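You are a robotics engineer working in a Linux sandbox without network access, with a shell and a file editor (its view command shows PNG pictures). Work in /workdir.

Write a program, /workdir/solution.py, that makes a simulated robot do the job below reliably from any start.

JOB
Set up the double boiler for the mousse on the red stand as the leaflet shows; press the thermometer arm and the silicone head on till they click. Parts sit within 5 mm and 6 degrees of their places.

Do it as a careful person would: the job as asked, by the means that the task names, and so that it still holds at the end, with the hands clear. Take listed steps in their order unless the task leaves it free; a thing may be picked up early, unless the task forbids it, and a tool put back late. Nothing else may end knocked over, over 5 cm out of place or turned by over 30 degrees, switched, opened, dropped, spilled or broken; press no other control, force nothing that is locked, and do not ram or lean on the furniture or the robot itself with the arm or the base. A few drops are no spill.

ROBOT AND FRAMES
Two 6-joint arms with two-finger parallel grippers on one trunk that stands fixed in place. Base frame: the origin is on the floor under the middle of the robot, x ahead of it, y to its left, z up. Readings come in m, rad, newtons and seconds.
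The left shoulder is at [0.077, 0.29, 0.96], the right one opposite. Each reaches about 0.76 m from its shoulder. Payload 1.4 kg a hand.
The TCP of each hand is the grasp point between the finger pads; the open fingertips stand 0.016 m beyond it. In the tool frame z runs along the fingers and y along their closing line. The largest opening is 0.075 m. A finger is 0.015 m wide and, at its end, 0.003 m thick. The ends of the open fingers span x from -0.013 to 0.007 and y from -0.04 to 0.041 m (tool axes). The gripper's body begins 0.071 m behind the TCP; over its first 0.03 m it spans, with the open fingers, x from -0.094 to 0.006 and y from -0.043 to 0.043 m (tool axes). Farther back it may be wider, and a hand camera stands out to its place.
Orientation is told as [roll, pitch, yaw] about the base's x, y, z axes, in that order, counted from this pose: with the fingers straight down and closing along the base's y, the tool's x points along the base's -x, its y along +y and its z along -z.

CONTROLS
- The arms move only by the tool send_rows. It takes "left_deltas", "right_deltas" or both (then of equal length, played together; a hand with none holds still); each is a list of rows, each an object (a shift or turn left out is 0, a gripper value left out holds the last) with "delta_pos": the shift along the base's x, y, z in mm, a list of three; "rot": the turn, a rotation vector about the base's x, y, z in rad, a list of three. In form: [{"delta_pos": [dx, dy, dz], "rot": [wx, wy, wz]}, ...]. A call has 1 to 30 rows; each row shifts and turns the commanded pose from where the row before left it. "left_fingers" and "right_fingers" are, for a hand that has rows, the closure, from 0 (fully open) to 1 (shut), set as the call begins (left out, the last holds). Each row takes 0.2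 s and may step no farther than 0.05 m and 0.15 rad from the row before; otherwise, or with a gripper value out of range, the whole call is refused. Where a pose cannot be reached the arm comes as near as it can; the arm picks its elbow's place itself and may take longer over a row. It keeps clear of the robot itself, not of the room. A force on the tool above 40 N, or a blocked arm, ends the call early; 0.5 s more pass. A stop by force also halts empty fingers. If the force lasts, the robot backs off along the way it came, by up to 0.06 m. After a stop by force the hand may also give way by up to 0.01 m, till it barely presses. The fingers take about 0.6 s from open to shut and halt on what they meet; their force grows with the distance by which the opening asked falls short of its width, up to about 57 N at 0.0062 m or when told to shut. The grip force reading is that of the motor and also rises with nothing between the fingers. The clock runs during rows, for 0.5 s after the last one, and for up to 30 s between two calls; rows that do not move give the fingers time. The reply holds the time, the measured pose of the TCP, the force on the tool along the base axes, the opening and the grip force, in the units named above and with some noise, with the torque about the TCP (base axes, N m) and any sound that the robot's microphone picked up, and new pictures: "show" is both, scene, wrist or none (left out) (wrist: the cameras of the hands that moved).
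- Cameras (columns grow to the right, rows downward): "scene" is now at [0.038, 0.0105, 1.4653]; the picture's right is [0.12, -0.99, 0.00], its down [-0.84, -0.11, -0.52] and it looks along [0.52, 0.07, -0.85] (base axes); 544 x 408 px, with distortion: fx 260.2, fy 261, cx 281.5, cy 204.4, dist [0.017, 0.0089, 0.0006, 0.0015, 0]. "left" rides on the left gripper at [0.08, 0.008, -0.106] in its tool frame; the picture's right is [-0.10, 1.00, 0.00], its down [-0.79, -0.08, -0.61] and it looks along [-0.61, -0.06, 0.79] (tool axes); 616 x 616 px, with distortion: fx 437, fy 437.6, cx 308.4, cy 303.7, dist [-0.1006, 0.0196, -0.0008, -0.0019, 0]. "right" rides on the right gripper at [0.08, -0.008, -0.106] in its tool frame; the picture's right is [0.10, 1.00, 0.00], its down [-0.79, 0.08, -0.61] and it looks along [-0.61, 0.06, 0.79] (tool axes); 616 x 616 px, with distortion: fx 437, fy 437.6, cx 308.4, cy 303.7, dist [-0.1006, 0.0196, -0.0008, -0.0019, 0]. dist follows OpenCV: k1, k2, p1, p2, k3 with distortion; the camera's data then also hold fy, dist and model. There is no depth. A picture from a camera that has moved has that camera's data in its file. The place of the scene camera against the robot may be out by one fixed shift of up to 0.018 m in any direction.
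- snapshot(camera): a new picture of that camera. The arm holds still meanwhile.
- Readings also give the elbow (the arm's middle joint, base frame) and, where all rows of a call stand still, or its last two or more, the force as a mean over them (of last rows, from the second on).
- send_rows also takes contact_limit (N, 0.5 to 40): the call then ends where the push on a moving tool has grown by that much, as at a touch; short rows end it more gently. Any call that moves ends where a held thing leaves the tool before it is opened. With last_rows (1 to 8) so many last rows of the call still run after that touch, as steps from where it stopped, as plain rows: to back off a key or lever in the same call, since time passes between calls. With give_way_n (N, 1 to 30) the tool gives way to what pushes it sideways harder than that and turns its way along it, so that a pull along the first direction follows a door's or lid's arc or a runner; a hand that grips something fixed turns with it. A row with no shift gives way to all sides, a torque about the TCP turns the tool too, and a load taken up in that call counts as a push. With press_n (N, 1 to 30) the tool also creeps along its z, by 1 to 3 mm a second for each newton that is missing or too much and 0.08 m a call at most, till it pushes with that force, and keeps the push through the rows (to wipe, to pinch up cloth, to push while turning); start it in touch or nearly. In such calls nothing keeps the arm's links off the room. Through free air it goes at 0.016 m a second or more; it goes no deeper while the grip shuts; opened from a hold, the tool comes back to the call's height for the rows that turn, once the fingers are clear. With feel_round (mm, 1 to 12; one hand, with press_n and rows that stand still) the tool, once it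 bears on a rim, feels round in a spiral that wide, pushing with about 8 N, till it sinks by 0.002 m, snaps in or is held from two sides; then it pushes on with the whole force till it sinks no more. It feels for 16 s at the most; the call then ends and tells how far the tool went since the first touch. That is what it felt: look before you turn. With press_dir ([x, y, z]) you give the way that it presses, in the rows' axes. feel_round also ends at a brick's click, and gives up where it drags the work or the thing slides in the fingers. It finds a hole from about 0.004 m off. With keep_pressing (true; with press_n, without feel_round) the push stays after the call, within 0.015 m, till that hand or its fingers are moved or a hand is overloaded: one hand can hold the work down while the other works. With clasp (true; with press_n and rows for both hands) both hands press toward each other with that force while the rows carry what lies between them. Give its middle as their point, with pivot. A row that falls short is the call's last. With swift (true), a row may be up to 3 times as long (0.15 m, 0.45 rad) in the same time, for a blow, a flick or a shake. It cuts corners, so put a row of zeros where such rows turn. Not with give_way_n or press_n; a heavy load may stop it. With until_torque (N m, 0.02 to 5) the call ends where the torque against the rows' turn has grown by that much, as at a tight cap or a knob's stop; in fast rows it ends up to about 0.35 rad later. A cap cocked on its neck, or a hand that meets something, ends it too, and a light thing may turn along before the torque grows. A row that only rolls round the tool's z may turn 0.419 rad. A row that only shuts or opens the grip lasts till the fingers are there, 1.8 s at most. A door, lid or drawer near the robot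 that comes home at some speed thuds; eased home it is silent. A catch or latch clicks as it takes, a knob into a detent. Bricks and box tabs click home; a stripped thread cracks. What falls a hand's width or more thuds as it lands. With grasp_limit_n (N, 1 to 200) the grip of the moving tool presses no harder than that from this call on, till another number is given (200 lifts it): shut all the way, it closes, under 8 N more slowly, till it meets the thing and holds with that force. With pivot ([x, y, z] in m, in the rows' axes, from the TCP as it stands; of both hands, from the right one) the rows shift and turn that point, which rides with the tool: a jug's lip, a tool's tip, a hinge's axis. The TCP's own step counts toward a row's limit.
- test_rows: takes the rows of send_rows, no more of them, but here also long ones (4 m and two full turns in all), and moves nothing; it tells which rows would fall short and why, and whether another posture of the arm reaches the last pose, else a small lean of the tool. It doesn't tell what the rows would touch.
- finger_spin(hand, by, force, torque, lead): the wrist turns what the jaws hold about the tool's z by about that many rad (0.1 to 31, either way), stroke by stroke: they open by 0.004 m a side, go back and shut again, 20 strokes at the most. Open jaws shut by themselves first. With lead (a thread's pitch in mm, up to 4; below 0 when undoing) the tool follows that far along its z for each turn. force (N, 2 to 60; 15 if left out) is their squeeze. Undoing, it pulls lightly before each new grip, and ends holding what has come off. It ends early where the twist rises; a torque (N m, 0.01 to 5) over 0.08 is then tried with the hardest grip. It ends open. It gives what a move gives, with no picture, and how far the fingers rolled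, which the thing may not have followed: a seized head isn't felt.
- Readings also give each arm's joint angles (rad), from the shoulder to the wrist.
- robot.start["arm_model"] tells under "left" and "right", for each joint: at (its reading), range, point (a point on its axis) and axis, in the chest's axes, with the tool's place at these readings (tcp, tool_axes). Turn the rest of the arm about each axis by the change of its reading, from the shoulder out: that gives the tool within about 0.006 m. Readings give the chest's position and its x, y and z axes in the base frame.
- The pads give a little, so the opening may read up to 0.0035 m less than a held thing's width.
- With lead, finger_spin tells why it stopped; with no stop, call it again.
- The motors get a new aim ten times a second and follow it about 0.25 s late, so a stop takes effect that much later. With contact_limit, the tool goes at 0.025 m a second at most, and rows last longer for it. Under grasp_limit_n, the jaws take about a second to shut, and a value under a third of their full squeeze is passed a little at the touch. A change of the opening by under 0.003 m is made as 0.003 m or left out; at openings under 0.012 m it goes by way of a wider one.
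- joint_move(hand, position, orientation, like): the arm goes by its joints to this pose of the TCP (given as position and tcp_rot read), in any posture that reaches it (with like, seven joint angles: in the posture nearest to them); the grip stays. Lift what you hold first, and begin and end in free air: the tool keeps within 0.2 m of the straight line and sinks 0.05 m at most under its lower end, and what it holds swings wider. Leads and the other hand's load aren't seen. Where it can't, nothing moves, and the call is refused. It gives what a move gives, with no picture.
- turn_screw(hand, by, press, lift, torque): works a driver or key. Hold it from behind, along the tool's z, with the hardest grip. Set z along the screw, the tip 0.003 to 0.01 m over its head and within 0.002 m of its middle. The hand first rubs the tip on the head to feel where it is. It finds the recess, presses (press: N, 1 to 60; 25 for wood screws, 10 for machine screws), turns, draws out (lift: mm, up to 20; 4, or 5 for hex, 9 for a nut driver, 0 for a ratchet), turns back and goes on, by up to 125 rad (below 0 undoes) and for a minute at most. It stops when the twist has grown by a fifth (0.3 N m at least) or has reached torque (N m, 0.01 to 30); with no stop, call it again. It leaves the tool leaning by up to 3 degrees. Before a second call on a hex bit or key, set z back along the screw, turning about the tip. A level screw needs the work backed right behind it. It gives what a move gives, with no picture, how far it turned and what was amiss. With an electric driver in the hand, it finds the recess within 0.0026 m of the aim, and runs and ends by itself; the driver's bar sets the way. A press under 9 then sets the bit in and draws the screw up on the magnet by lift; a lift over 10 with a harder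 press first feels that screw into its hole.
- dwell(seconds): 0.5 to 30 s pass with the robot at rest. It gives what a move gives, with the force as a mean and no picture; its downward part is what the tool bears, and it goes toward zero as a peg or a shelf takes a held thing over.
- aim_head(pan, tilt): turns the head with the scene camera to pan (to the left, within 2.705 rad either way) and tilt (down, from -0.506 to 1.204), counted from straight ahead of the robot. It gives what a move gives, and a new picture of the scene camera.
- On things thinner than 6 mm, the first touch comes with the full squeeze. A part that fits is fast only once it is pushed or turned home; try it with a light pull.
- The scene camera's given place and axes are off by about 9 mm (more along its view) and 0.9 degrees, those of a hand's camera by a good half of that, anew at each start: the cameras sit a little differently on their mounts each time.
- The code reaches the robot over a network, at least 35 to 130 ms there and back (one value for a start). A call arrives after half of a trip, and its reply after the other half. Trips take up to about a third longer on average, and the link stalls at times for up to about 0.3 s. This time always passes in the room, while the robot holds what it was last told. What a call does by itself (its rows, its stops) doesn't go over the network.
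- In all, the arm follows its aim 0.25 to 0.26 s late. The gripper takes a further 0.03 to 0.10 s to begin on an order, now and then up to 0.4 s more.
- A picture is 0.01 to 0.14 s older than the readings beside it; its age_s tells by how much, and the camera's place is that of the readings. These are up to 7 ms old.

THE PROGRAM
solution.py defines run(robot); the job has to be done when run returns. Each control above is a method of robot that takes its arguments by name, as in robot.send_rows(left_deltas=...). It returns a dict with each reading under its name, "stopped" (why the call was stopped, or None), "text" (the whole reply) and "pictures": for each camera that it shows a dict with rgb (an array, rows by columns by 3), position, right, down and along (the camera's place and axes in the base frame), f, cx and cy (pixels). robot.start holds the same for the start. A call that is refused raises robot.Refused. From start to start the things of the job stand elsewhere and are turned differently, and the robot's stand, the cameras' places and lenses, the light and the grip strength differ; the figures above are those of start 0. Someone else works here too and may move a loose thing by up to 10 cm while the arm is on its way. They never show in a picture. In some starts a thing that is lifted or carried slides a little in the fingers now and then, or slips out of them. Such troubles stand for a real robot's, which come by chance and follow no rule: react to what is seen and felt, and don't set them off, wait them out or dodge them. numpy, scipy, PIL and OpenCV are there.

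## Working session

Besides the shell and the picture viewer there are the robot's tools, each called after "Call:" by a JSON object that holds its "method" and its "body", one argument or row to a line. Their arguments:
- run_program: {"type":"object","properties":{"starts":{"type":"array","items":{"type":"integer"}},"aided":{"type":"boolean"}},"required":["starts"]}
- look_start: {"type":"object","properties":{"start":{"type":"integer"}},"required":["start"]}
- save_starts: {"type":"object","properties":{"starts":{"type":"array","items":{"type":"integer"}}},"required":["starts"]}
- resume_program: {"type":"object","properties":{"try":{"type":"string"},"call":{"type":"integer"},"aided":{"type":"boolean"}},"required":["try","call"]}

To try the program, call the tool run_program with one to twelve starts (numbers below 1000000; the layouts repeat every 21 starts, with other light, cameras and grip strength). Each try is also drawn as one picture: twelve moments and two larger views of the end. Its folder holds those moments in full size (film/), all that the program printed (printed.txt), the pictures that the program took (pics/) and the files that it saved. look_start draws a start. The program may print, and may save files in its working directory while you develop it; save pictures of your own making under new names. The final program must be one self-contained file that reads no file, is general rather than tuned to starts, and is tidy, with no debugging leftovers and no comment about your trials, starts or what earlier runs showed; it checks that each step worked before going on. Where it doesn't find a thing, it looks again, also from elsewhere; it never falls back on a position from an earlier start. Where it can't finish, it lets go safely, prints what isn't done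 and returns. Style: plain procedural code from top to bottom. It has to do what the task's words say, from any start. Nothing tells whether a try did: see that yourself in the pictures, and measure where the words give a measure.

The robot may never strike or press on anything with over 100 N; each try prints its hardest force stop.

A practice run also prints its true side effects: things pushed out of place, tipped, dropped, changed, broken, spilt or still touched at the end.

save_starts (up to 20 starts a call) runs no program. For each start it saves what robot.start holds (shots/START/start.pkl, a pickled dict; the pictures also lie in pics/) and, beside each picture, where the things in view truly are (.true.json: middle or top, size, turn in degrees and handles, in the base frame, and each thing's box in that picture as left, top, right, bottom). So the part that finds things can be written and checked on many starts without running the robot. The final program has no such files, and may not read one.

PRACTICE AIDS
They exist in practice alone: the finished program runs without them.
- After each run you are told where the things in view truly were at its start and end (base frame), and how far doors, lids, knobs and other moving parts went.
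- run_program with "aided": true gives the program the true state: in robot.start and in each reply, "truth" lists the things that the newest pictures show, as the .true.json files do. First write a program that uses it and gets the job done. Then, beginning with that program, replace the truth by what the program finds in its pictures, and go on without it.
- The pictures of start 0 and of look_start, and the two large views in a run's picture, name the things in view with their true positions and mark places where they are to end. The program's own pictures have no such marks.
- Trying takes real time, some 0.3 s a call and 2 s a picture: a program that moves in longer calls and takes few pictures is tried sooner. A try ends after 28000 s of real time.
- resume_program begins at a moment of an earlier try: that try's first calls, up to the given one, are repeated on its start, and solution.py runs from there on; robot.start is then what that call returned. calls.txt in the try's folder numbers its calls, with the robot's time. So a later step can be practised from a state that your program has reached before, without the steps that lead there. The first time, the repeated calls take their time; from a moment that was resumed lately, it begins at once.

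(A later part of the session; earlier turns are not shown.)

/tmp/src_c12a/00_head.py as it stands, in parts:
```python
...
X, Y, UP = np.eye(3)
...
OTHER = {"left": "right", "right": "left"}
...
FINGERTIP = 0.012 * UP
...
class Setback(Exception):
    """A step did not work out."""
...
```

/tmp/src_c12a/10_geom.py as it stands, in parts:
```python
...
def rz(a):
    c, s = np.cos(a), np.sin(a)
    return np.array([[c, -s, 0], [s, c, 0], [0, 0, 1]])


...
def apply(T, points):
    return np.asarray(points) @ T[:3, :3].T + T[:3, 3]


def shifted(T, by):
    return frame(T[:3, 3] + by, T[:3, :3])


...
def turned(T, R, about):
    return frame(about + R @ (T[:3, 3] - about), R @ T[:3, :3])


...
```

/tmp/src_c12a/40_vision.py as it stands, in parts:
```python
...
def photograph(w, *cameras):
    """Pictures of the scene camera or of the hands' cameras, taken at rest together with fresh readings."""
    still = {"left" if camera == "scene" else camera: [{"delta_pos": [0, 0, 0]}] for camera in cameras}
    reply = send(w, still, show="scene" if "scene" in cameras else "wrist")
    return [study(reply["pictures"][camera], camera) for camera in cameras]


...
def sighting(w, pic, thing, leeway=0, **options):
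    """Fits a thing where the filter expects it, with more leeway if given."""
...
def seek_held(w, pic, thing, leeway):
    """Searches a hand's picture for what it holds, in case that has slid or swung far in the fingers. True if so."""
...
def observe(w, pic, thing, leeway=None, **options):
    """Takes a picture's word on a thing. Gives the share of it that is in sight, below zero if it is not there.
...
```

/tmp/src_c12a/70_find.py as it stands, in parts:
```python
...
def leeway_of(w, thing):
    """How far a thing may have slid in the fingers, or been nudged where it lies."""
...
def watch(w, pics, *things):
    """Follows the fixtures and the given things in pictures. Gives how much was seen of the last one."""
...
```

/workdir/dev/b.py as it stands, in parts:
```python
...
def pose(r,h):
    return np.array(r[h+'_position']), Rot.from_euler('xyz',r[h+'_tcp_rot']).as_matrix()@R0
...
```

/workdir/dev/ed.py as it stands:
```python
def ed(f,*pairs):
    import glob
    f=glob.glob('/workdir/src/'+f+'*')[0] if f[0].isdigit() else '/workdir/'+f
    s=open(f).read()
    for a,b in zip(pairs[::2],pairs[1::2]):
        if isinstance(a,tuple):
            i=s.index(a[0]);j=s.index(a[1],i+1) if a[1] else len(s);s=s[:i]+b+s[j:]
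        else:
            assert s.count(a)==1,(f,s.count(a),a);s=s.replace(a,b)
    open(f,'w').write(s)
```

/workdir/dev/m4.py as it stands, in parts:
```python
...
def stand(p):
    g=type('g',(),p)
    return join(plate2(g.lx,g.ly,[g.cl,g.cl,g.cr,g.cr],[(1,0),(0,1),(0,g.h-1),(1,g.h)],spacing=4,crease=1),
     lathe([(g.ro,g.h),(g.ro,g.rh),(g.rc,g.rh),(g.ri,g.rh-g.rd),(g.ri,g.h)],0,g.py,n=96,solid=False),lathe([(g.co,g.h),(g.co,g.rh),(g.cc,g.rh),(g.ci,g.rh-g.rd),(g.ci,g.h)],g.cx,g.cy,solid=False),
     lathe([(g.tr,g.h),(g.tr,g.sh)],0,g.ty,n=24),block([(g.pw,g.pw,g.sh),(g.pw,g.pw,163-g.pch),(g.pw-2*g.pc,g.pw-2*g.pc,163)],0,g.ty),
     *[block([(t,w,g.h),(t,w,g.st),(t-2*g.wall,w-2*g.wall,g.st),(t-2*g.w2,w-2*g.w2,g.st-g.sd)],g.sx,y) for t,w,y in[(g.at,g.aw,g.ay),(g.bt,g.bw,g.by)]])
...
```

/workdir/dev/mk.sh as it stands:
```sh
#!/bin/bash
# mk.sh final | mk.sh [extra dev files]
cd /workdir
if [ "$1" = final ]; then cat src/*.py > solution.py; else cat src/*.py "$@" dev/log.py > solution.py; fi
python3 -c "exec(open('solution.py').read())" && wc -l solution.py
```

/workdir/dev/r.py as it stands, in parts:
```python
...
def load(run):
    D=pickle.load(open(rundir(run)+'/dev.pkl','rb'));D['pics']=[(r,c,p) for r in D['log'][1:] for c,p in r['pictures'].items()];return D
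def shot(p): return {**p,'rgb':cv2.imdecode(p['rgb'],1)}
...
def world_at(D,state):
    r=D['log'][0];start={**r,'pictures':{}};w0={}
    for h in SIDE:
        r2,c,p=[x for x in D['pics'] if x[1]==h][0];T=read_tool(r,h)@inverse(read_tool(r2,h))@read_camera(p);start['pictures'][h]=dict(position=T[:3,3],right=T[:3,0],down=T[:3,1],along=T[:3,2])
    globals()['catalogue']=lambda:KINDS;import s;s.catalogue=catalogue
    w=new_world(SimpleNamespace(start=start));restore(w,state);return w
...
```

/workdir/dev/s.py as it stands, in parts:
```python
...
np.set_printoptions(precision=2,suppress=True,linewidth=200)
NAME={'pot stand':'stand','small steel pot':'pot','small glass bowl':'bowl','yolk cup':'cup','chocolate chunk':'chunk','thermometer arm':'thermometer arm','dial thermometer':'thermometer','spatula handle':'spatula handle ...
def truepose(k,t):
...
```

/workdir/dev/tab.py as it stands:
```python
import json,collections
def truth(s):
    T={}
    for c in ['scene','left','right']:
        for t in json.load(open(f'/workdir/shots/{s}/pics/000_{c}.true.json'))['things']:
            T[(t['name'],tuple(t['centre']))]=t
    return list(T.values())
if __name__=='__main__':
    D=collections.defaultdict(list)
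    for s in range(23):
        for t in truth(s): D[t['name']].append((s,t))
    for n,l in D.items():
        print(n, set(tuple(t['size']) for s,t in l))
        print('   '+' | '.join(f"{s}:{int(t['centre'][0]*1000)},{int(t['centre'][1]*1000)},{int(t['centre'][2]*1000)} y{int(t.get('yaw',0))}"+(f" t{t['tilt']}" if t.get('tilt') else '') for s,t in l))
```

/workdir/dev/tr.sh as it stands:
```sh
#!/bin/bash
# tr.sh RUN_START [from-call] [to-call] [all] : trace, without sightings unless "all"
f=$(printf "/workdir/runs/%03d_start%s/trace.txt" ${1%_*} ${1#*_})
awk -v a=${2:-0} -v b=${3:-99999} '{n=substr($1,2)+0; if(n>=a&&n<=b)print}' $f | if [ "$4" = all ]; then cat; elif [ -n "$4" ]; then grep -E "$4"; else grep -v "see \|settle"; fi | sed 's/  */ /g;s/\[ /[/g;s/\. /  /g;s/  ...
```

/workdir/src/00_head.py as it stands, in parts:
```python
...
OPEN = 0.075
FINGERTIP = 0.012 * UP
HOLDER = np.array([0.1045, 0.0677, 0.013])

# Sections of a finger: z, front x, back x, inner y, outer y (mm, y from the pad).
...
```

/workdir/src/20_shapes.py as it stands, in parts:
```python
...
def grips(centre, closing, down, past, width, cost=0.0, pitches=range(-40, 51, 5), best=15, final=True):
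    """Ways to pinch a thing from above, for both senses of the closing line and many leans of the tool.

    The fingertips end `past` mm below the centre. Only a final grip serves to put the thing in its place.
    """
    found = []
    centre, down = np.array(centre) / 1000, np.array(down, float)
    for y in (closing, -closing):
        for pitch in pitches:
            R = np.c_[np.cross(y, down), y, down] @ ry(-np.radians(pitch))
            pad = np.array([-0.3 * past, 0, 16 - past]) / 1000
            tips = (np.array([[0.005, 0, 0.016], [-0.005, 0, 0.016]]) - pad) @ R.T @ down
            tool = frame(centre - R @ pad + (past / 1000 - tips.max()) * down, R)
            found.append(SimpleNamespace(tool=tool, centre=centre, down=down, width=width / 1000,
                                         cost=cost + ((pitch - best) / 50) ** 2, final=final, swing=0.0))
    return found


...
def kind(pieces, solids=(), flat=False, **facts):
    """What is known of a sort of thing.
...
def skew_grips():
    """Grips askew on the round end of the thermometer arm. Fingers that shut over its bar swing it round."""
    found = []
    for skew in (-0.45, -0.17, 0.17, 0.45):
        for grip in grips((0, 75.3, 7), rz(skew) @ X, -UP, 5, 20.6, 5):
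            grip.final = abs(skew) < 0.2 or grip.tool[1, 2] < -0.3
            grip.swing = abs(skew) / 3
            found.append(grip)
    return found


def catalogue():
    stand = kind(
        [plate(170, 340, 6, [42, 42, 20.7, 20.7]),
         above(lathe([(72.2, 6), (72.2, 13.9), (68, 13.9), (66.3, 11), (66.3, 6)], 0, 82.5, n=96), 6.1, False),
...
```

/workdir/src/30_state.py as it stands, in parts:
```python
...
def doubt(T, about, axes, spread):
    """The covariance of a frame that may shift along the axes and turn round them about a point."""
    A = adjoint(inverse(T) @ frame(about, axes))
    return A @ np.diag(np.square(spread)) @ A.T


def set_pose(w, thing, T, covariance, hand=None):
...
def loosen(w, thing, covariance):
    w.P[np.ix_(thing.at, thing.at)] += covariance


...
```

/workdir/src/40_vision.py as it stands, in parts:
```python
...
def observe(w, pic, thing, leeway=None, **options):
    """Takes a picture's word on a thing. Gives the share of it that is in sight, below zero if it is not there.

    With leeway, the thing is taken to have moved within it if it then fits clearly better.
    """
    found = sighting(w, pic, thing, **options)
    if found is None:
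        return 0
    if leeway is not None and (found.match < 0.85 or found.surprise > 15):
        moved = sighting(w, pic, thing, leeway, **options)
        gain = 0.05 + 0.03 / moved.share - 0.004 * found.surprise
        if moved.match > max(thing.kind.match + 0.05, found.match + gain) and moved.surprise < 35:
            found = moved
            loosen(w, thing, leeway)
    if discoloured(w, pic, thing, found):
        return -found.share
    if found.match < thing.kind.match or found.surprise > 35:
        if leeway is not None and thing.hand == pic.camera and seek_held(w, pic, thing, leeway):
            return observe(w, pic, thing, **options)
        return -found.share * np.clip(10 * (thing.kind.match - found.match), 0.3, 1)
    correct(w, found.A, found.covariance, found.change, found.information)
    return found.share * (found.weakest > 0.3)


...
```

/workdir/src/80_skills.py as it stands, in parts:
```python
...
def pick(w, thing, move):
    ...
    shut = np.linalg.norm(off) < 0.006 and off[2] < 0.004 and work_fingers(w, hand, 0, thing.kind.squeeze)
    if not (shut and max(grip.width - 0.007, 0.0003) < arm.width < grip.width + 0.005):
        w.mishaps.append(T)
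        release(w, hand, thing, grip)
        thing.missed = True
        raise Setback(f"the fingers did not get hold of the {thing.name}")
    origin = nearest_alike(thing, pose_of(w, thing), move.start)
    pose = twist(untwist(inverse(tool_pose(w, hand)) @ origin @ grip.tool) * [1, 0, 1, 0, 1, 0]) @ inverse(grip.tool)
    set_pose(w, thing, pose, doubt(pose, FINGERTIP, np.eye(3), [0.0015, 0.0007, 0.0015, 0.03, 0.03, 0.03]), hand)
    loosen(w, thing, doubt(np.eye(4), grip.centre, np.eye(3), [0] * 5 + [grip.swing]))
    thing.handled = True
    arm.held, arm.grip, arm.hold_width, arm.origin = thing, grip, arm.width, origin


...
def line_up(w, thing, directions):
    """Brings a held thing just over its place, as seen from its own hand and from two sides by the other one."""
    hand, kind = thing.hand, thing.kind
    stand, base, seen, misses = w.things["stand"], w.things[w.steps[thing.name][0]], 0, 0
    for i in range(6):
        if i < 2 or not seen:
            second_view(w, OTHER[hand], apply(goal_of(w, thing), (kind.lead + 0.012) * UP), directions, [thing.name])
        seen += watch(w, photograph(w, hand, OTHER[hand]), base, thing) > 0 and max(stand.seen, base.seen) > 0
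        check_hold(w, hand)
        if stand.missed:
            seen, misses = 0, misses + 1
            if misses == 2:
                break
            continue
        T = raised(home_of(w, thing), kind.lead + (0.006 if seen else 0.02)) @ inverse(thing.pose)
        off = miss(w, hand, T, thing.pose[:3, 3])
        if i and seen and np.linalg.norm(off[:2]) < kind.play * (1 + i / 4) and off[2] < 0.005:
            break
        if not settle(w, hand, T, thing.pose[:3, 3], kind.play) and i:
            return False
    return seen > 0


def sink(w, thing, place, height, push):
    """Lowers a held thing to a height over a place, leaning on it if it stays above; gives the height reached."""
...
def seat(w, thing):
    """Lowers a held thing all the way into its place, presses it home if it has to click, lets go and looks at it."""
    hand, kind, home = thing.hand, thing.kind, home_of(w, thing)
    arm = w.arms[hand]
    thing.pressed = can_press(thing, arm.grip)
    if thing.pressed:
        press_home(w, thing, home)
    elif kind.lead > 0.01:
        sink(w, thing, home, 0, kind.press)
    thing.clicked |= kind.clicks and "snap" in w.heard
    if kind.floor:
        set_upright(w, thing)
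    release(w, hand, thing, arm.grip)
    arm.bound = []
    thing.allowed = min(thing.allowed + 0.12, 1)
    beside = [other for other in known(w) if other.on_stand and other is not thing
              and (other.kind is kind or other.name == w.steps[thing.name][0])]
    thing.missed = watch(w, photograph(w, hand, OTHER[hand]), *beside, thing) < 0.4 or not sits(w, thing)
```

```bash
cd /workdir/dev; cat > /tmp/e3.py <<'EOF'
from ed import ed
ed('00', '''FINGERTIP = 0.012 * UP
''', '''FINGERTIP = 0.012 * UP
TIP_CORNERS = np.array([[0.005, 0, 0.016], [-0.005, 0, 0.016]])
''')
ed('20', '(np.array([[0.005, 0, 0.016], [-0.005, 0, 0.016]]) - pad)', '(TIP_CORNERS - pad)',
'''    """Grips askew on the round end of the thermometer arm. Fingers that shut over its bar swing it round."""
    found = []
    for skew in (-0.45, -0.17, 0.17, 0.45):
        for grip in grips((0, 75.3, 7), rz(skew) @ X, -UP, 5, 20.6, 5):
            grip.final = abs(skew) < 0.2 or grip.tool[1, 2] < -0.3
            grip.swing = abs(skew) / 3
''', '''    """Grips askew on the round end of the thermometer arm.

    Fingers that shut over its bar swing it round, so those that point toward the bar end just short of it.
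    """
    found = []
    for skew in (-0.45, -0.17, 0.17, 0.45):
        ahead = rz(skew) @ -Y
        for grip in grips((0, 75.3, 7), rz(skew) @ X, -UP, 5, 20.6, 5):
            short = grip.tool[1, 2] < -0.3
            beyond = ((apply(grip.tool, TIP_CORNERS) - grip.centre) @ ahead).max() - (0.002 if abs(skew) > 0.2 else 0.004)
            grip.tool = shifted(grip.tool, -beyond * short * ahead)
            grip.final, grip.swing = short or abs(skew) < 0.2, skew * (0.25 if short else 0.6)
''')
ed('40', '''        if leeway is not None and thing.hand == pic.camera and seek_held(w, pic, thing, leeway):
''', '''        plainly_held = thing.hand == pic.camera or (thing.hand and found.share > 0.65)
        if leeway is not None and plainly_held and seek_held(w, pic, thing, leeway):
''')
ed('80', '''    set_pose(w, thing, pose, doubt(pose, FINGERTIP, np.eye(3), [0.0015, 0.0007, 0.0015, 0.03, 0.03, 0.03]), hand)
    loosen(w, thing, doubt(np.eye(4), grip.centre, np.eye(3), [0] * 5 + [grip.swing]))
''', '''    pose = pose @ turned(np.eye(4), rz(grip.swing), grip.centre)
    set_pose(w, thing, pose, doubt(pose, FINGERTIP, np.eye(3), [0.0015, 0.0007, 0.0015, 0.03, 0.03, 0.03]), hand)
    loosen(w, thing, doubt(np.eye(4), grip.centre, np.eye(3), [0] * 5 + [0.1 * bool(grip.swing)]))
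''',
'''        seen += watch(w, photograph(w, hand, OTHER[hand]), base, thing) > 0 and max(stand.seen, base.seen) > 0
''', '''        sight = watch(w, photograph(w, hand, OTHER[hand]), base, thing)
        seen = sight >= 0 and (seen or min(sight, max(stand.seen, base.seen)) > 0)
''',
'w.things[w.steps[thing.name][0]], 0, 0', 'w.things[w.steps[thing.name][0]], False, 0',
'seen, misses = 0, misses + 1', 'seen, misses = False, misses + 1',
'    return seen > 0\n', '    return seen\n',
'''    elif kind.lead > 0.01:
        sink(w, thing, home, 0, kind.press)
''', '''    elif kind.lead > 0.01 and sink(w, thing, home, 0, kind.press) < -0.005:
        raise Setback(f"nothing bears the {thing.name}")
''')
EOF
PYTHONPATH=. python3 /tmp/e3.py; cat s.py | head; cat > q27.py <<'EOF'
from r import *
import time
np.set_printoptions(precision=1,suppress=True,linewidth=220)
D=load('42_153')
for n in (134,136,138,140):
    r,c,p=D['pics'][n];st=next(e['state'] for e in D['log'][[id(x) for x in D['log']].index(id(r)):] if e.get('state'))
    w=world_at(D,st);t=w.things['thermometer arm'];w.robot=SimpleNamespace(snapshot=lambda camera:{**r,'pictures':{c:shot(p)}})
    pic=photograph(w,c)[0];sk=lambda:round(np.degrees(np.arcsin(t.pose[1,1])));a=sk();t0=time.time()
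    v=observe(w,pic,t,leeway_of(w,t),least=.2);print(n,c,a,'->',sk(),round(v,2),round(sighting(w,pic,t).match,2),round(time.time()-t0,1))
EOF
python3 q27.py; W=190 ./tr.sh 42_130 0 999 "MOVE thermometer [lr]|SETBACK|REPLY|AGAIN done|PLACED th|FOUND thermometer [lrs]"
```

```text
import glob,sys,pickle,time
sys.path.insert(0,'/workdir/dev')
for _f in sorted(glob.glob('/workdir/src/*.py')): exec(compile(open(_f).read(),_f,'exec'))
from tab import truth
from mont import pics,grid
np.set_printoptions(precision=2,suppress=True,linewidth=200)
NAME={'pot stand':'stand','small steel pot':'pot','small glass bowl':'bowl','yolk cup':'cup','chocolate chunk':'chunk','thermometer arm':'thermometer arm','dial thermometer':'thermometer','spatula handle':'spatula handle','silicone head':'silicone head','beech spatula':'beech spatula','utensil rest':'rest','chocolate platter':'platter','double boiler leaflet':'leaflet'}
def truepose(k,t):
    y=np.radians(t['yaw']);R=rz(y+np.pi/2);mid=np.array([0,0,t['size'][2]/2])
    if k in('spatula handle','silicone head','beech spatula'): R=R@ry(np.radians(t['tilt']))
[35 p14] FOUND th right 14 [657 -195.3 759.6] [0.67] tilt 73
[233 p91] REPLY None ['heard: snap']
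[237 p93] PLACED th arm [0.4 -0.1 -0.1 -0.6 0.4 -0.1] click 
[237 p93] MOVE th right gap 3 grip [0 0 109.] from [716 -196 742.] STOP [393 307 741.] q [21 55 82 4 120 -8.]
[240 p94] SETBACK the th lies differently
[243 p95] FOUND th right 95 [661.2 -194.7 757.6] [0.78] tilt 77
[245 p96] AGAIN done th [-6.6 -0.8 5 ] 
[245 p96] MOVE th right gap 2 grip [0 0 109.] from [716 -195 744.] STOP [326 324 741.] q [21 55 84 1 121 -9.]
[247 p97] SETBACK the th lies differently
[250 p98] FOUND th right 98 [660.8 -194.7 757.7] [0.8] tilt 77
[252 p99] AGAIN done th [-6.7 -1.7 4.1] 
[252 p99] MOVE th right gap 4 grip [0 0 109.] from [716 -196 744.] STOP [429 287 741.] q [26 61 89 -21 136 -39.]
[266 p101] SETBACK the fingers did not get hold of the th
[269 p102] FOUND th right 102 [661.6 -195.8 758.9] [0.82] tilt 74
[271 p103] AGAIN done th [1.7 -5.3 3.2] 
[271 p103] MOVE th right gap 4 grip [0 0 109.] from [716 -197 744.] STOP [349 350 741.] q [18 53 84 5 113 -2.]
[273 p104] SETBACK the th lies differently
[276 p105] FOUND th right 105 [660.6 -195.6 758.8] [0.77] tilt 74
[278 p106] AGAIN done th [-8.2 -1.8 5.2] 
[278 p106] MOVE th right gap 4 grip [0 0 109.] from [716 -197 743.] STOP [328 328 741.] q [20 55 81 6 120 -8.]
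[280 p107] SETBACK the th lies differently
[283 p108] FOUND th right 108 [663.4 -194.9 757.6] [0.78] tilt 77
[285 p109] AGAIN done th [-6.2 -0.4 4.9] 
[285 p109] MOVE th right gap 6 grip [0 0 65.] from [718 -195 743.] STOP [383 -113 741.] q [1 66 65 10 64 32.]
[298 p113] MOVE th right gap 0 grip [0 0 65.] from [717 -199 776.] STOP [383 -113 741.] q [1 60 68 12 65 33.]
[308 p114] MOVE th right gap 25 grip [0 0 109.] from [384 -114 745.] q [56 47 91 47 100 -64.]
[312 p116] SETBACK the th is not where it was
[315 p117] FOUND th right 117 [355 -70.8 751.1] [0.78] tilt 82
[319 p119] AGAIN done th [-1.7 0.2 -3.1] 
[319 p119] MOVE th left gap 22 grip [0 0 109.] from [384 -117 743.] q [50 36 109 13 87 -8.]
[331 p123] MOVE th left gap 0 grip [0 0 109.] from [382 -117 781.] q [50 31 106 21 87 -8.]
[366 p139] PLACED th [-0.4 -0.5 0.2 -0.8 -0.3 0 ] 
[448 p166] REPLY None ['heard: snap']
[487 p175] REPLY stopped in row 7 (right hand): the held thing left the tool; the commanded pose is now the measured one []
[489 p175] SETBACK the beech sp slipped out of the fingers
[494 p177] AGAIN done beech sp [-1.2 0.6 -37.7] Traceback (most recent call last):
  File "/workdir/src/30_state.py", line 71, in send
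    reply = take_readings(w, w.robot.send_rows(**{hand + "_deltas": rows[hand] for hand in rows}, **options))
                             ^^^^^^^^^^^^^^^^^
AttributeError: 'types.SimpleNamespace' object has no attribute 'send_rows'

During handling of the above exception, another exception occurred:

Traceback (most recent call last):
  File "/workdir/dev/q27.py", line 8, in <module>
    pic=photograph(w,c)[0];sk=lambda:round(np.degrees(np.arcsin(t.pose[1,1])));a=sk();t0=time.time()
        ~~~~~~~~~~^^^^^
  File "/workdir/src/40_vision.py", line 36, in photograph
    reply = send(w, still, show="scene" if "scene" in cameras else "wrist")
  File "/workdir/src/30_state.py", line 72, in send
    except w.robot.Refused as refusal:
           ^^^^^^^^^^^^^^^
AttributeError: 'types.SimpleNamespace' object has no attribute 'Refused'
```

```bash
cd /workdir/dev; sed -n 15,42p ../src/40_vision.py; W=150 ./tr.sh 42_130 237 270 "see .* thermometer m|SETB|fingers|settle"; python3 r.py 42_130 "[94,95,96,97,100,101,102,104,115,116,117,119]" 4 400 thermometer
```

```text
    smooth = cv2.GaussianBlur(image, (0, 0), 0.7)
    gx, gy = cv2.Sobel(smooth, -1, 1, 0) / 8, cv2.Sobel(smooth, -1, 0, 1) / 8
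    xx, yy, xy = (gx * gx).sum(2), (gy * gy).sum(2), (gx * gy).sum(2)
    strength, angle = np.sqrt(xx + yy) * np.exp(smooth[..., 0]), np.arctan2(2 * xy, xx - yy) / 2
    grain = max(np.median(np.linalg.norm(image - smooth, axis=2) * np.exp(smooth[..., 0])), 0.15)
    gx, gy = [(20 * strength * f(angle) / grain).astype(np.int16) for f in (np.cos, np.sin)]
    edge = cv2.Canny(gx, gy, 70, 115, L2gradient=True) > 0
    maps = [~(edge & (np.abs(np.cos(angle - k * np.pi / WAYS)) > np.cos(0.3))) for k in range(WAYS)]
    return np.stack([cv2.distanceTransform(m.astype(np.uint8), cv2.DIST_L2, 3) for m in maps]), grain


def study(shot, camera):
    image = tones(shot["rgb"])[:None if camera == "scene" else BODY_ROW]
    far, grain = edge_distances(image)
    return SimpleNamespace(camera=camera, image=image, far=far, grain=grain, told=read_camera(shot), dist=shot["dist"],
                           focal=np.array([shot["f"], shot["fy"]]), centre=np.array([shot["cx"], shot["cy"]]))


def photograph(w, *cameras):
    """Pictures of the scene camera or of the hands' cameras, taken at rest together with fresh readings."""
    still = {"left" if camera == "scene" else camera: [{"delta_pos": [0, 0, 0]}] for camera in cameras}
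    reply = send(w, still, show="scene" if "scene" in cameras else "wrist")
    return [study(reply["pictures"][camera], camera) for camera in cameras]


def project(pic, points):
    z = np.maximum(points[..., 2], 1e-3)
    x, y = points[..., 0] / z, points[..., 1] / z
[240 p94] see r94 th m0.72 w0.60 s3 sh1.00 [0.3 0.4 -1.1] [-0.1 0.5 -0 ]
[240 p94] see r94 th m0.79 w0.68 s1 sh0.93 wide [7.1 2.9 -4.3] [-2.1 0.4 0.3]
[240 p94] SETBACK the th lies differently
[243 p95] see r95 th m0.25 w0.15 s0 sh0.49 [0.5 0 -0.1] [-0 -1.5 0 ]
[243 p95] see r95 th m0.80 w0.76 s1 sh0.94 [0.9 -1.1 -3.3] [0.7 -3.6 -0 ]
[243 p95] see r95 th m0.52 w0.27 s8 sh0.66 [-5.4 -2.6 -1.2] [3.2 0.5 -0.2]
[243 p95] see r95 th m0.44 w0.46 s1 sh0.95 [1.5 -4 -0.5] [-3.5 -0.2 -0.7]
[243 p95] see r95 th m0.44 w0.20 s1 sh1.00 [5.4 0.5 -0.3] [2.3 -0.6 -0.2]
[243 p95] see r95 th m0.46 w0.38 s4 sh1.00 [4 -3.3 3.7] [-5.7 4.1 0.4]
[243 p95] see r95 th m0.56 w0.53 s3 sh0.96 [-2.4 -5.6 0.8] [-2.3 -3 0 ]
[243 p95] see r95 th m0.48 w0.25 s1 sh0.98 [-1.6 2.1 1.4] [0.9 1.9 -0.1]
[243 p95] see r95 th m0.32 w0.01 s4 sh0.85 [0.2 0.3 0.5] [5.2 0.9 -0.4]
[243 p95] see r95 th m0.40 w0.40 s3 sh0.96 [-0.6 -7.6 0.8] [5.1 2.2 1.1]
[243 p95] see r95 th m0.53 w0.18 s3 sh0.90 [2.5 -0.6 -1.1] [2.7 -1.2 -0.2]
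[243 p95] see r95 th m0.55 w0.13 s3 sh0.73 [2.6 -0.5 -0.9] [2.7 -1.2 -0.3]
[243 p95] see r95 th m0.67 w0.28 s2 sh0.69 [-2.6 -3.4 -0.4] [-5.2 -0.4 0.3]
[243 p95] see r95 th m0.76 w0.68 s0 sh1.00 [1.4 -0.5 -0.8] [0.4 0.2 -0 ]
[243 p95] see r95 th m0.47 w0.47 s4 sh1.00 [6.2 -3.3 4.5] [-3.5 6.6 0.2]
[243 p95] see r95 th m0.34 w0.18 s5 sh0.86 [-0.9 3.5 0.9] [6.5 4.1 -0.4]
[243 p95] see r95 th m0.60 w0.13 s4 sh0.72 [-1.5 -5.4 -1.4] [-8.4 0.2 0.4]
[245 p96] see r96 th m0.83 w0.79 s0 sh1.00 [-0.4 -0.1 -0.8] [0 -0.6 -0 ]
[245 p96] see r96 th m0.84 w0.84 s0 sh1.00 wide [-1 -0.6 -0.8] [0.3 -1 -0.1]
[245 p96] see r96 th m0.83 w0.79 s0 sh1.00 [-0.2 0 -0.3] [-0 -0.2 0 ]
[247 p97] see r97 th m0.72 w0.59 s2 sh1.00 [0.3 0.4 -2.4] [0.1 -0.3 -0 ]
[247 p97] see r97 th m0.86 w0.77 s1 sh0.93 wide [6.8 4.2 -3.4] [-2.5 0.5 0.1]
[247 p97] SETBACK the th lies differently
[250 p98] see r98 th m0.27 w0.11 s0 sh0.49 [0.8 0.3 0 ] [0.8 -1.4 0 ]
[250 p98] see r98 th m0.80 w0.81 s2 sh0.95 [0.7 5.3 -3.1] [-3.8 -3.7 0.3]
[250 p98] see r98 th m0.40 w0.31 s3 sh0.80 [-2.8 -0.2 -0.6] [3.1 0.2 -0.2]
[250 p98] see r98 th m0.61 w0.60 s1 sh0.96 [-1.5 -4.1 0.5] [-2.5 -1.4 0.1]
[250 p98] see r98 th m0.53 w0.48 s1 sh0.89 [0.9 -1.2 0.4] [-3.1 0.5 0.3]
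[250 p98] see r98 th m0.51 w0.18 s2 sh0.99 [1.1 1.8 -1.8] [-1.9 -1.9 0.1]
[250 p98] see r98 th m0.41 w0.36 s4 sh0.90 [-1 8.4 0.5] [-4 1.3 -0.9]
[250 p98] see r98 th m0.33 w0.09 s3 sh0.86 [-0.7 -0.2 0.5] [4.4 1 -0.3]
[250 p98] see r98 th m0.54 w0.51 s2 sh0.96 [-4.7 1.8 -1.6] [0.5 -4.2 0.1]
[250 p98] see r98 th m0.48 w0.21 s0 sh1.00 [0.1 2.3 0.3] [1.4 -0.1 -0.1]
[250 p98] see r98 th m0.69 w0.59 s14 sh0.39 [-0.3 -8.6 1.3] [-2.5 -0 0.3]
[250 p98] see r98 th m0.62 w0.07 s4 sh0.66 [2.4 -0.1 -0.9] [3 -1.2 -0.3]
[250 p98] see r98 th m0.70 w0.58 s2 sh0.97 [4.4 5.5 1.3] [-3.9 3.4 0.5]
[250 p98] see r98 th m0.56 w0.56 s2 sh0.88 [4.8 0.3 2.2] [-3.9 3.8 0.4]
[250 p98] see r98 th m0.33 w0.06 s4 sh0.86 [-1.7 2.9 1.1] [5.9 3.7 -0.3]
[252 p99] see r99 th m0.80 w0.79 s0 sh0.96 [-0.2 0.4 -0.5] [-0.1 -0.4 0 ]
[252 p99] see r99 th m0.82 w0.82 s0 sh0.94 wide [-0.5 0.8 -1.5] [-0.4 -1 0.2]
[252 p99] see r99 th m0.78 w0.78 s0 sh1.00 [-0.1 0.1 -0.3] [-0.1 -0.2 0 ]
[254 p100] see r100 th m0.70 w0.62 s3 sh0.99 [1.1 1.2 -3.7] [0.2 -0.5 -0 ]
[254 p100] see r100 th m0.85 w0.74 s1 sh1.00 wide [7 1.1 -3.2] [-0.3 0.4 0 ]
[256 p101] see r101 th m0.73 w0.66 s1 sh1.00 [-1.2 1.9 0.4] [-1 0.2 0.2]
[256 p101] see r101 th m0.86 w0.82 s1 sh1.00 wide [-8.3 5.7 1.9] [-2.5 -0 0.4]
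[258 p101] settle True n2 [-1.8 -0.9 -1.6] bias [0.3 -1.9 0.9 -10.4 6.1 1.5]
[262 p101] settle False n3 [2.2 1.4 4.3] bias [-1.7 -0.7 2.1 -9.8 4.3 3.5]
[265 p101] fingers right 55 -> 55.0 0.0
[266 p101] SETBACK the fingers did not get hold of the th
[269 p102] see r102 th m0.36 w0.28 s1 sh0.47 [0.4 0.3 -0.3] [2.1 -0.8 -0 ]
[269 p102] see r102 th m0.79 w0.80 s1 sh0.97 [-0.8 5.1 -1.4] [-3.6 -2.1 0.2]
[269 p102] see r102 th m0.62 w0.31 s5 sh0.64 [-5 -3.9 -1.4] [0.3 -0 -0.1]
[269 p102] see r102 th m0.48 w0.30 s4 sh1.00 [-4.3 2.2 2 ] [-1.5 1.6 0.2]
[269 p102] see r102 th m0.21 w0.16 s2 sh0.95 [6.6 1.3 -2.3] [4.3 -2.4 -0.3]
[269 p102] see r102 th m0.56 w0.55 s6 sh0.92 [-0.5 -4.4 0.8] [4.9 4 1.1]
[269 p102] see r102 th m0.47 w0.24 s1 sh1.00 [-1.2 -0.5 -0.4] [-2.7 -0.1 0.2]
[269 p102] see r102 th m0.40 w0.25 s1 sh0.84 [-3.1 0.3 -1.4] [-2.5 -1.5 0.2]
[269 p102] see r102 th m0.50 w0.47 s1 sh1.00 [0.7 -4 -0.2] [-2.6 -1.5 -0.5]
[269 p102] see r102 th m0.44 w0.13 s1 sh0.90 [-3.1 -1.5 0.4] [-0.2 0.2 0.1]
[269 p102] see r102 th m0.87 w0.38 s1 sh0.41 [-0.4 -2.7 -0.6] [-0.1 -0.3 0.1]
[269 p102] see r102 th m0.85 w0.38 s2 sh0.49 [0 5.1 0.2] [-0.6 0.2 0.1]
[269 p102] see r102 th m0.84 w0.82 s4 sh0.96 [2 6.5 4 ] [-4.1 5.2 0.5]
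[269 p102] see r102 th m0.44 w0.27 s3 sh1.00 [2 1.1 2 ] [-4.2 3.9 0.2]
[269 p102] see r102 th m0.21 w0.18 s3 sh1.00 [7.3 0.9 0.1] [2.9 0.6 0.1]
[269 p102] see r102 th m0.95 w0.19 s1 sh0.43 [0.8 -5.1 -1.4] [3.6 -0.2 0.3]
[269 p102] see r102 th m0.88 w0.39 s4 sh0.49 [-0 3.6 -0.5] [2.4 -0 -0.4]
```

View /workdir/dev/v.jpg

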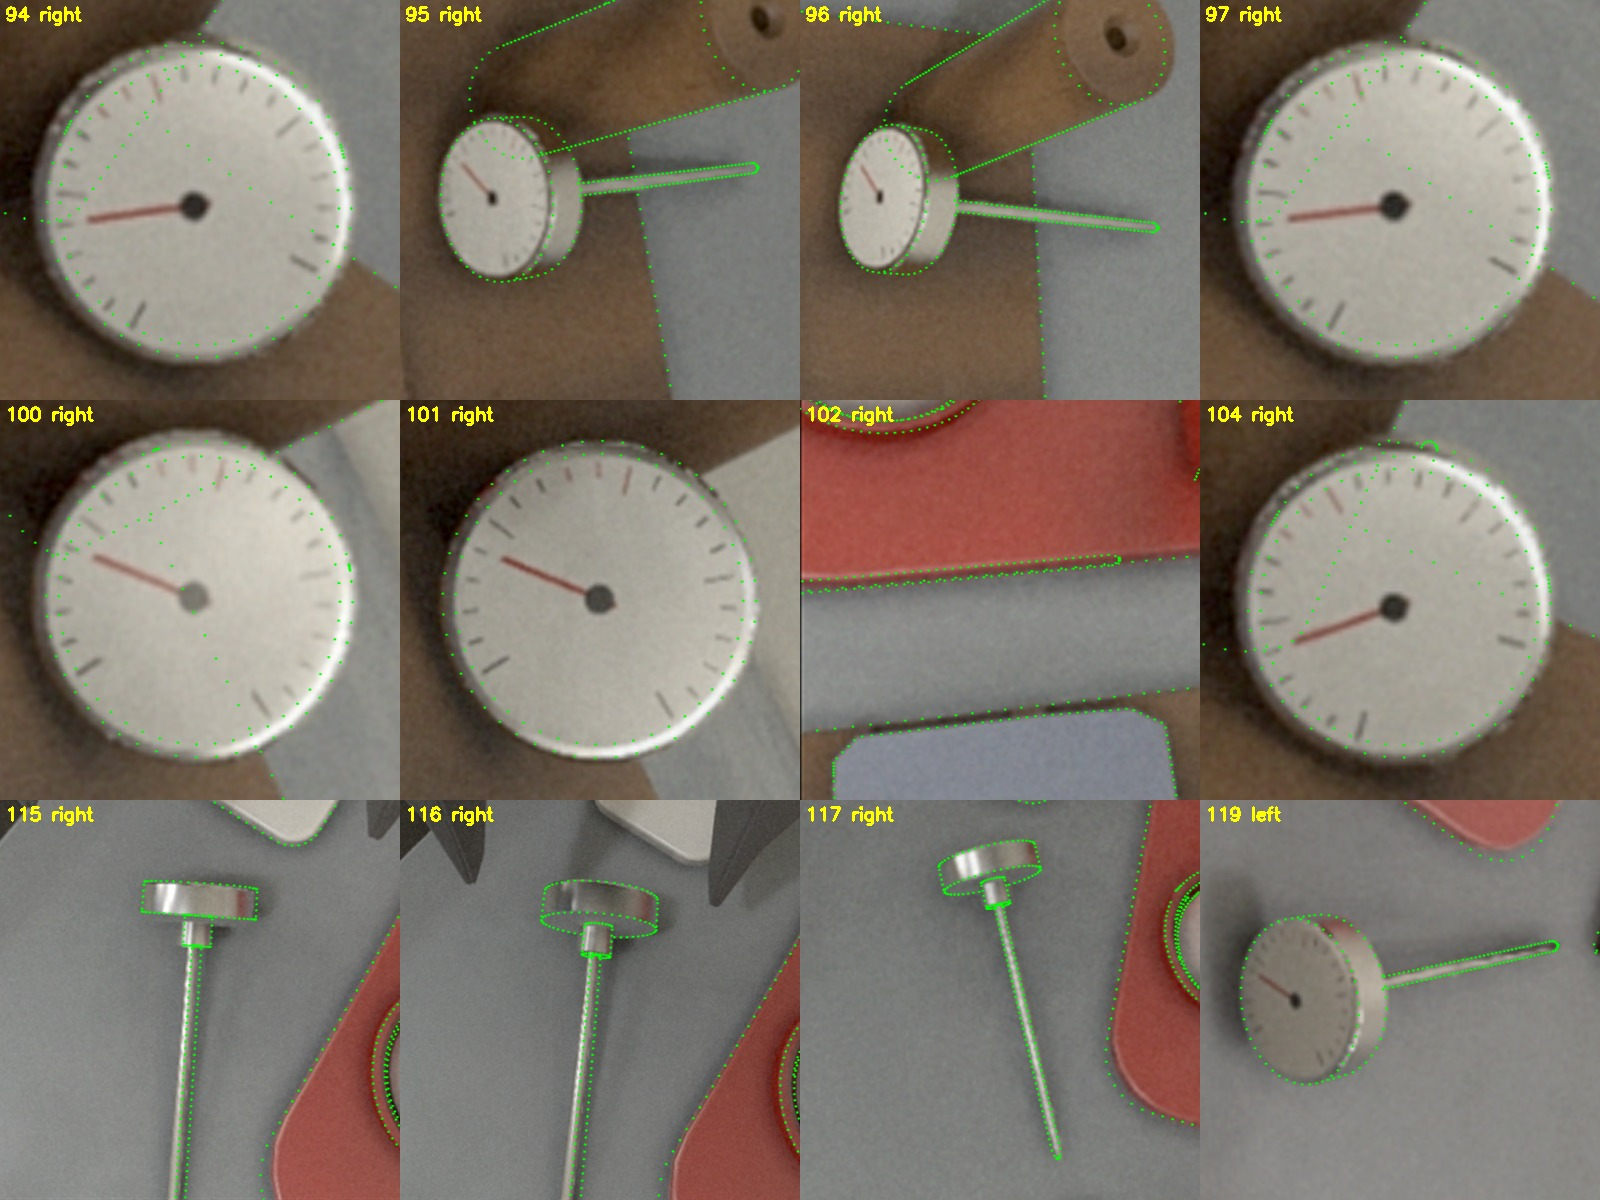

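```bash
cd /workdir/dev; cat > /tmp/e4.py <<'EOF'
from ed import ed
ed('30', '''        w.things[name] = SimpleNamespace(name=name, kind=kinds[name], at=66 + 6 * i + np.arange(6),
                                         pose=None, hand=None, on_stand=False, missed=False, lost=False, merits=[], heading=X,
                                         seen=0, handled=False, clicked=False, pressed=False, allowed=0.64)
''', '''        w.things[name] = SimpleNamespace(name=name, kind=kinds[name], at=66 + 6 * i + np.arange(6), pose=None, hand=None,
                                         on_stand=False, missed=False, lost=False, merits=[], heading=X, seen=0,
                                         balked=False, handled=False, clicked=False, pressed=False, allowed=0.64)
''')
ed('80', '''            raise Setback(f"the {thing.name} lies differently")
''', '''            if thing.balked:
                w.mishaps.append(planned)
            thing.balked = True
            raise Setback(f"the {thing.name} lies differently")
''', '''    thing.handled = True
''', '''    thing.handled, thing.balked = True, False
''')
EOF
PYTHONPATH=. python3 /tmp/e4.py; sed -i 's/pic=photograph(w,c)\[0\]/pic=study(shot(p),c)/' q27.py; python3 q27.py; cd ..; dev/mk.sh
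```

```text
134 right 28 -> 27 0.89 0.75 0.1
136 right 24 -> 8 0.96 0.93 3.7
138 right 24 -> 8 0.93 0.91 3.7
140 right 21 -> 9 0.97 0.91 3.6
2336 solution.py
```

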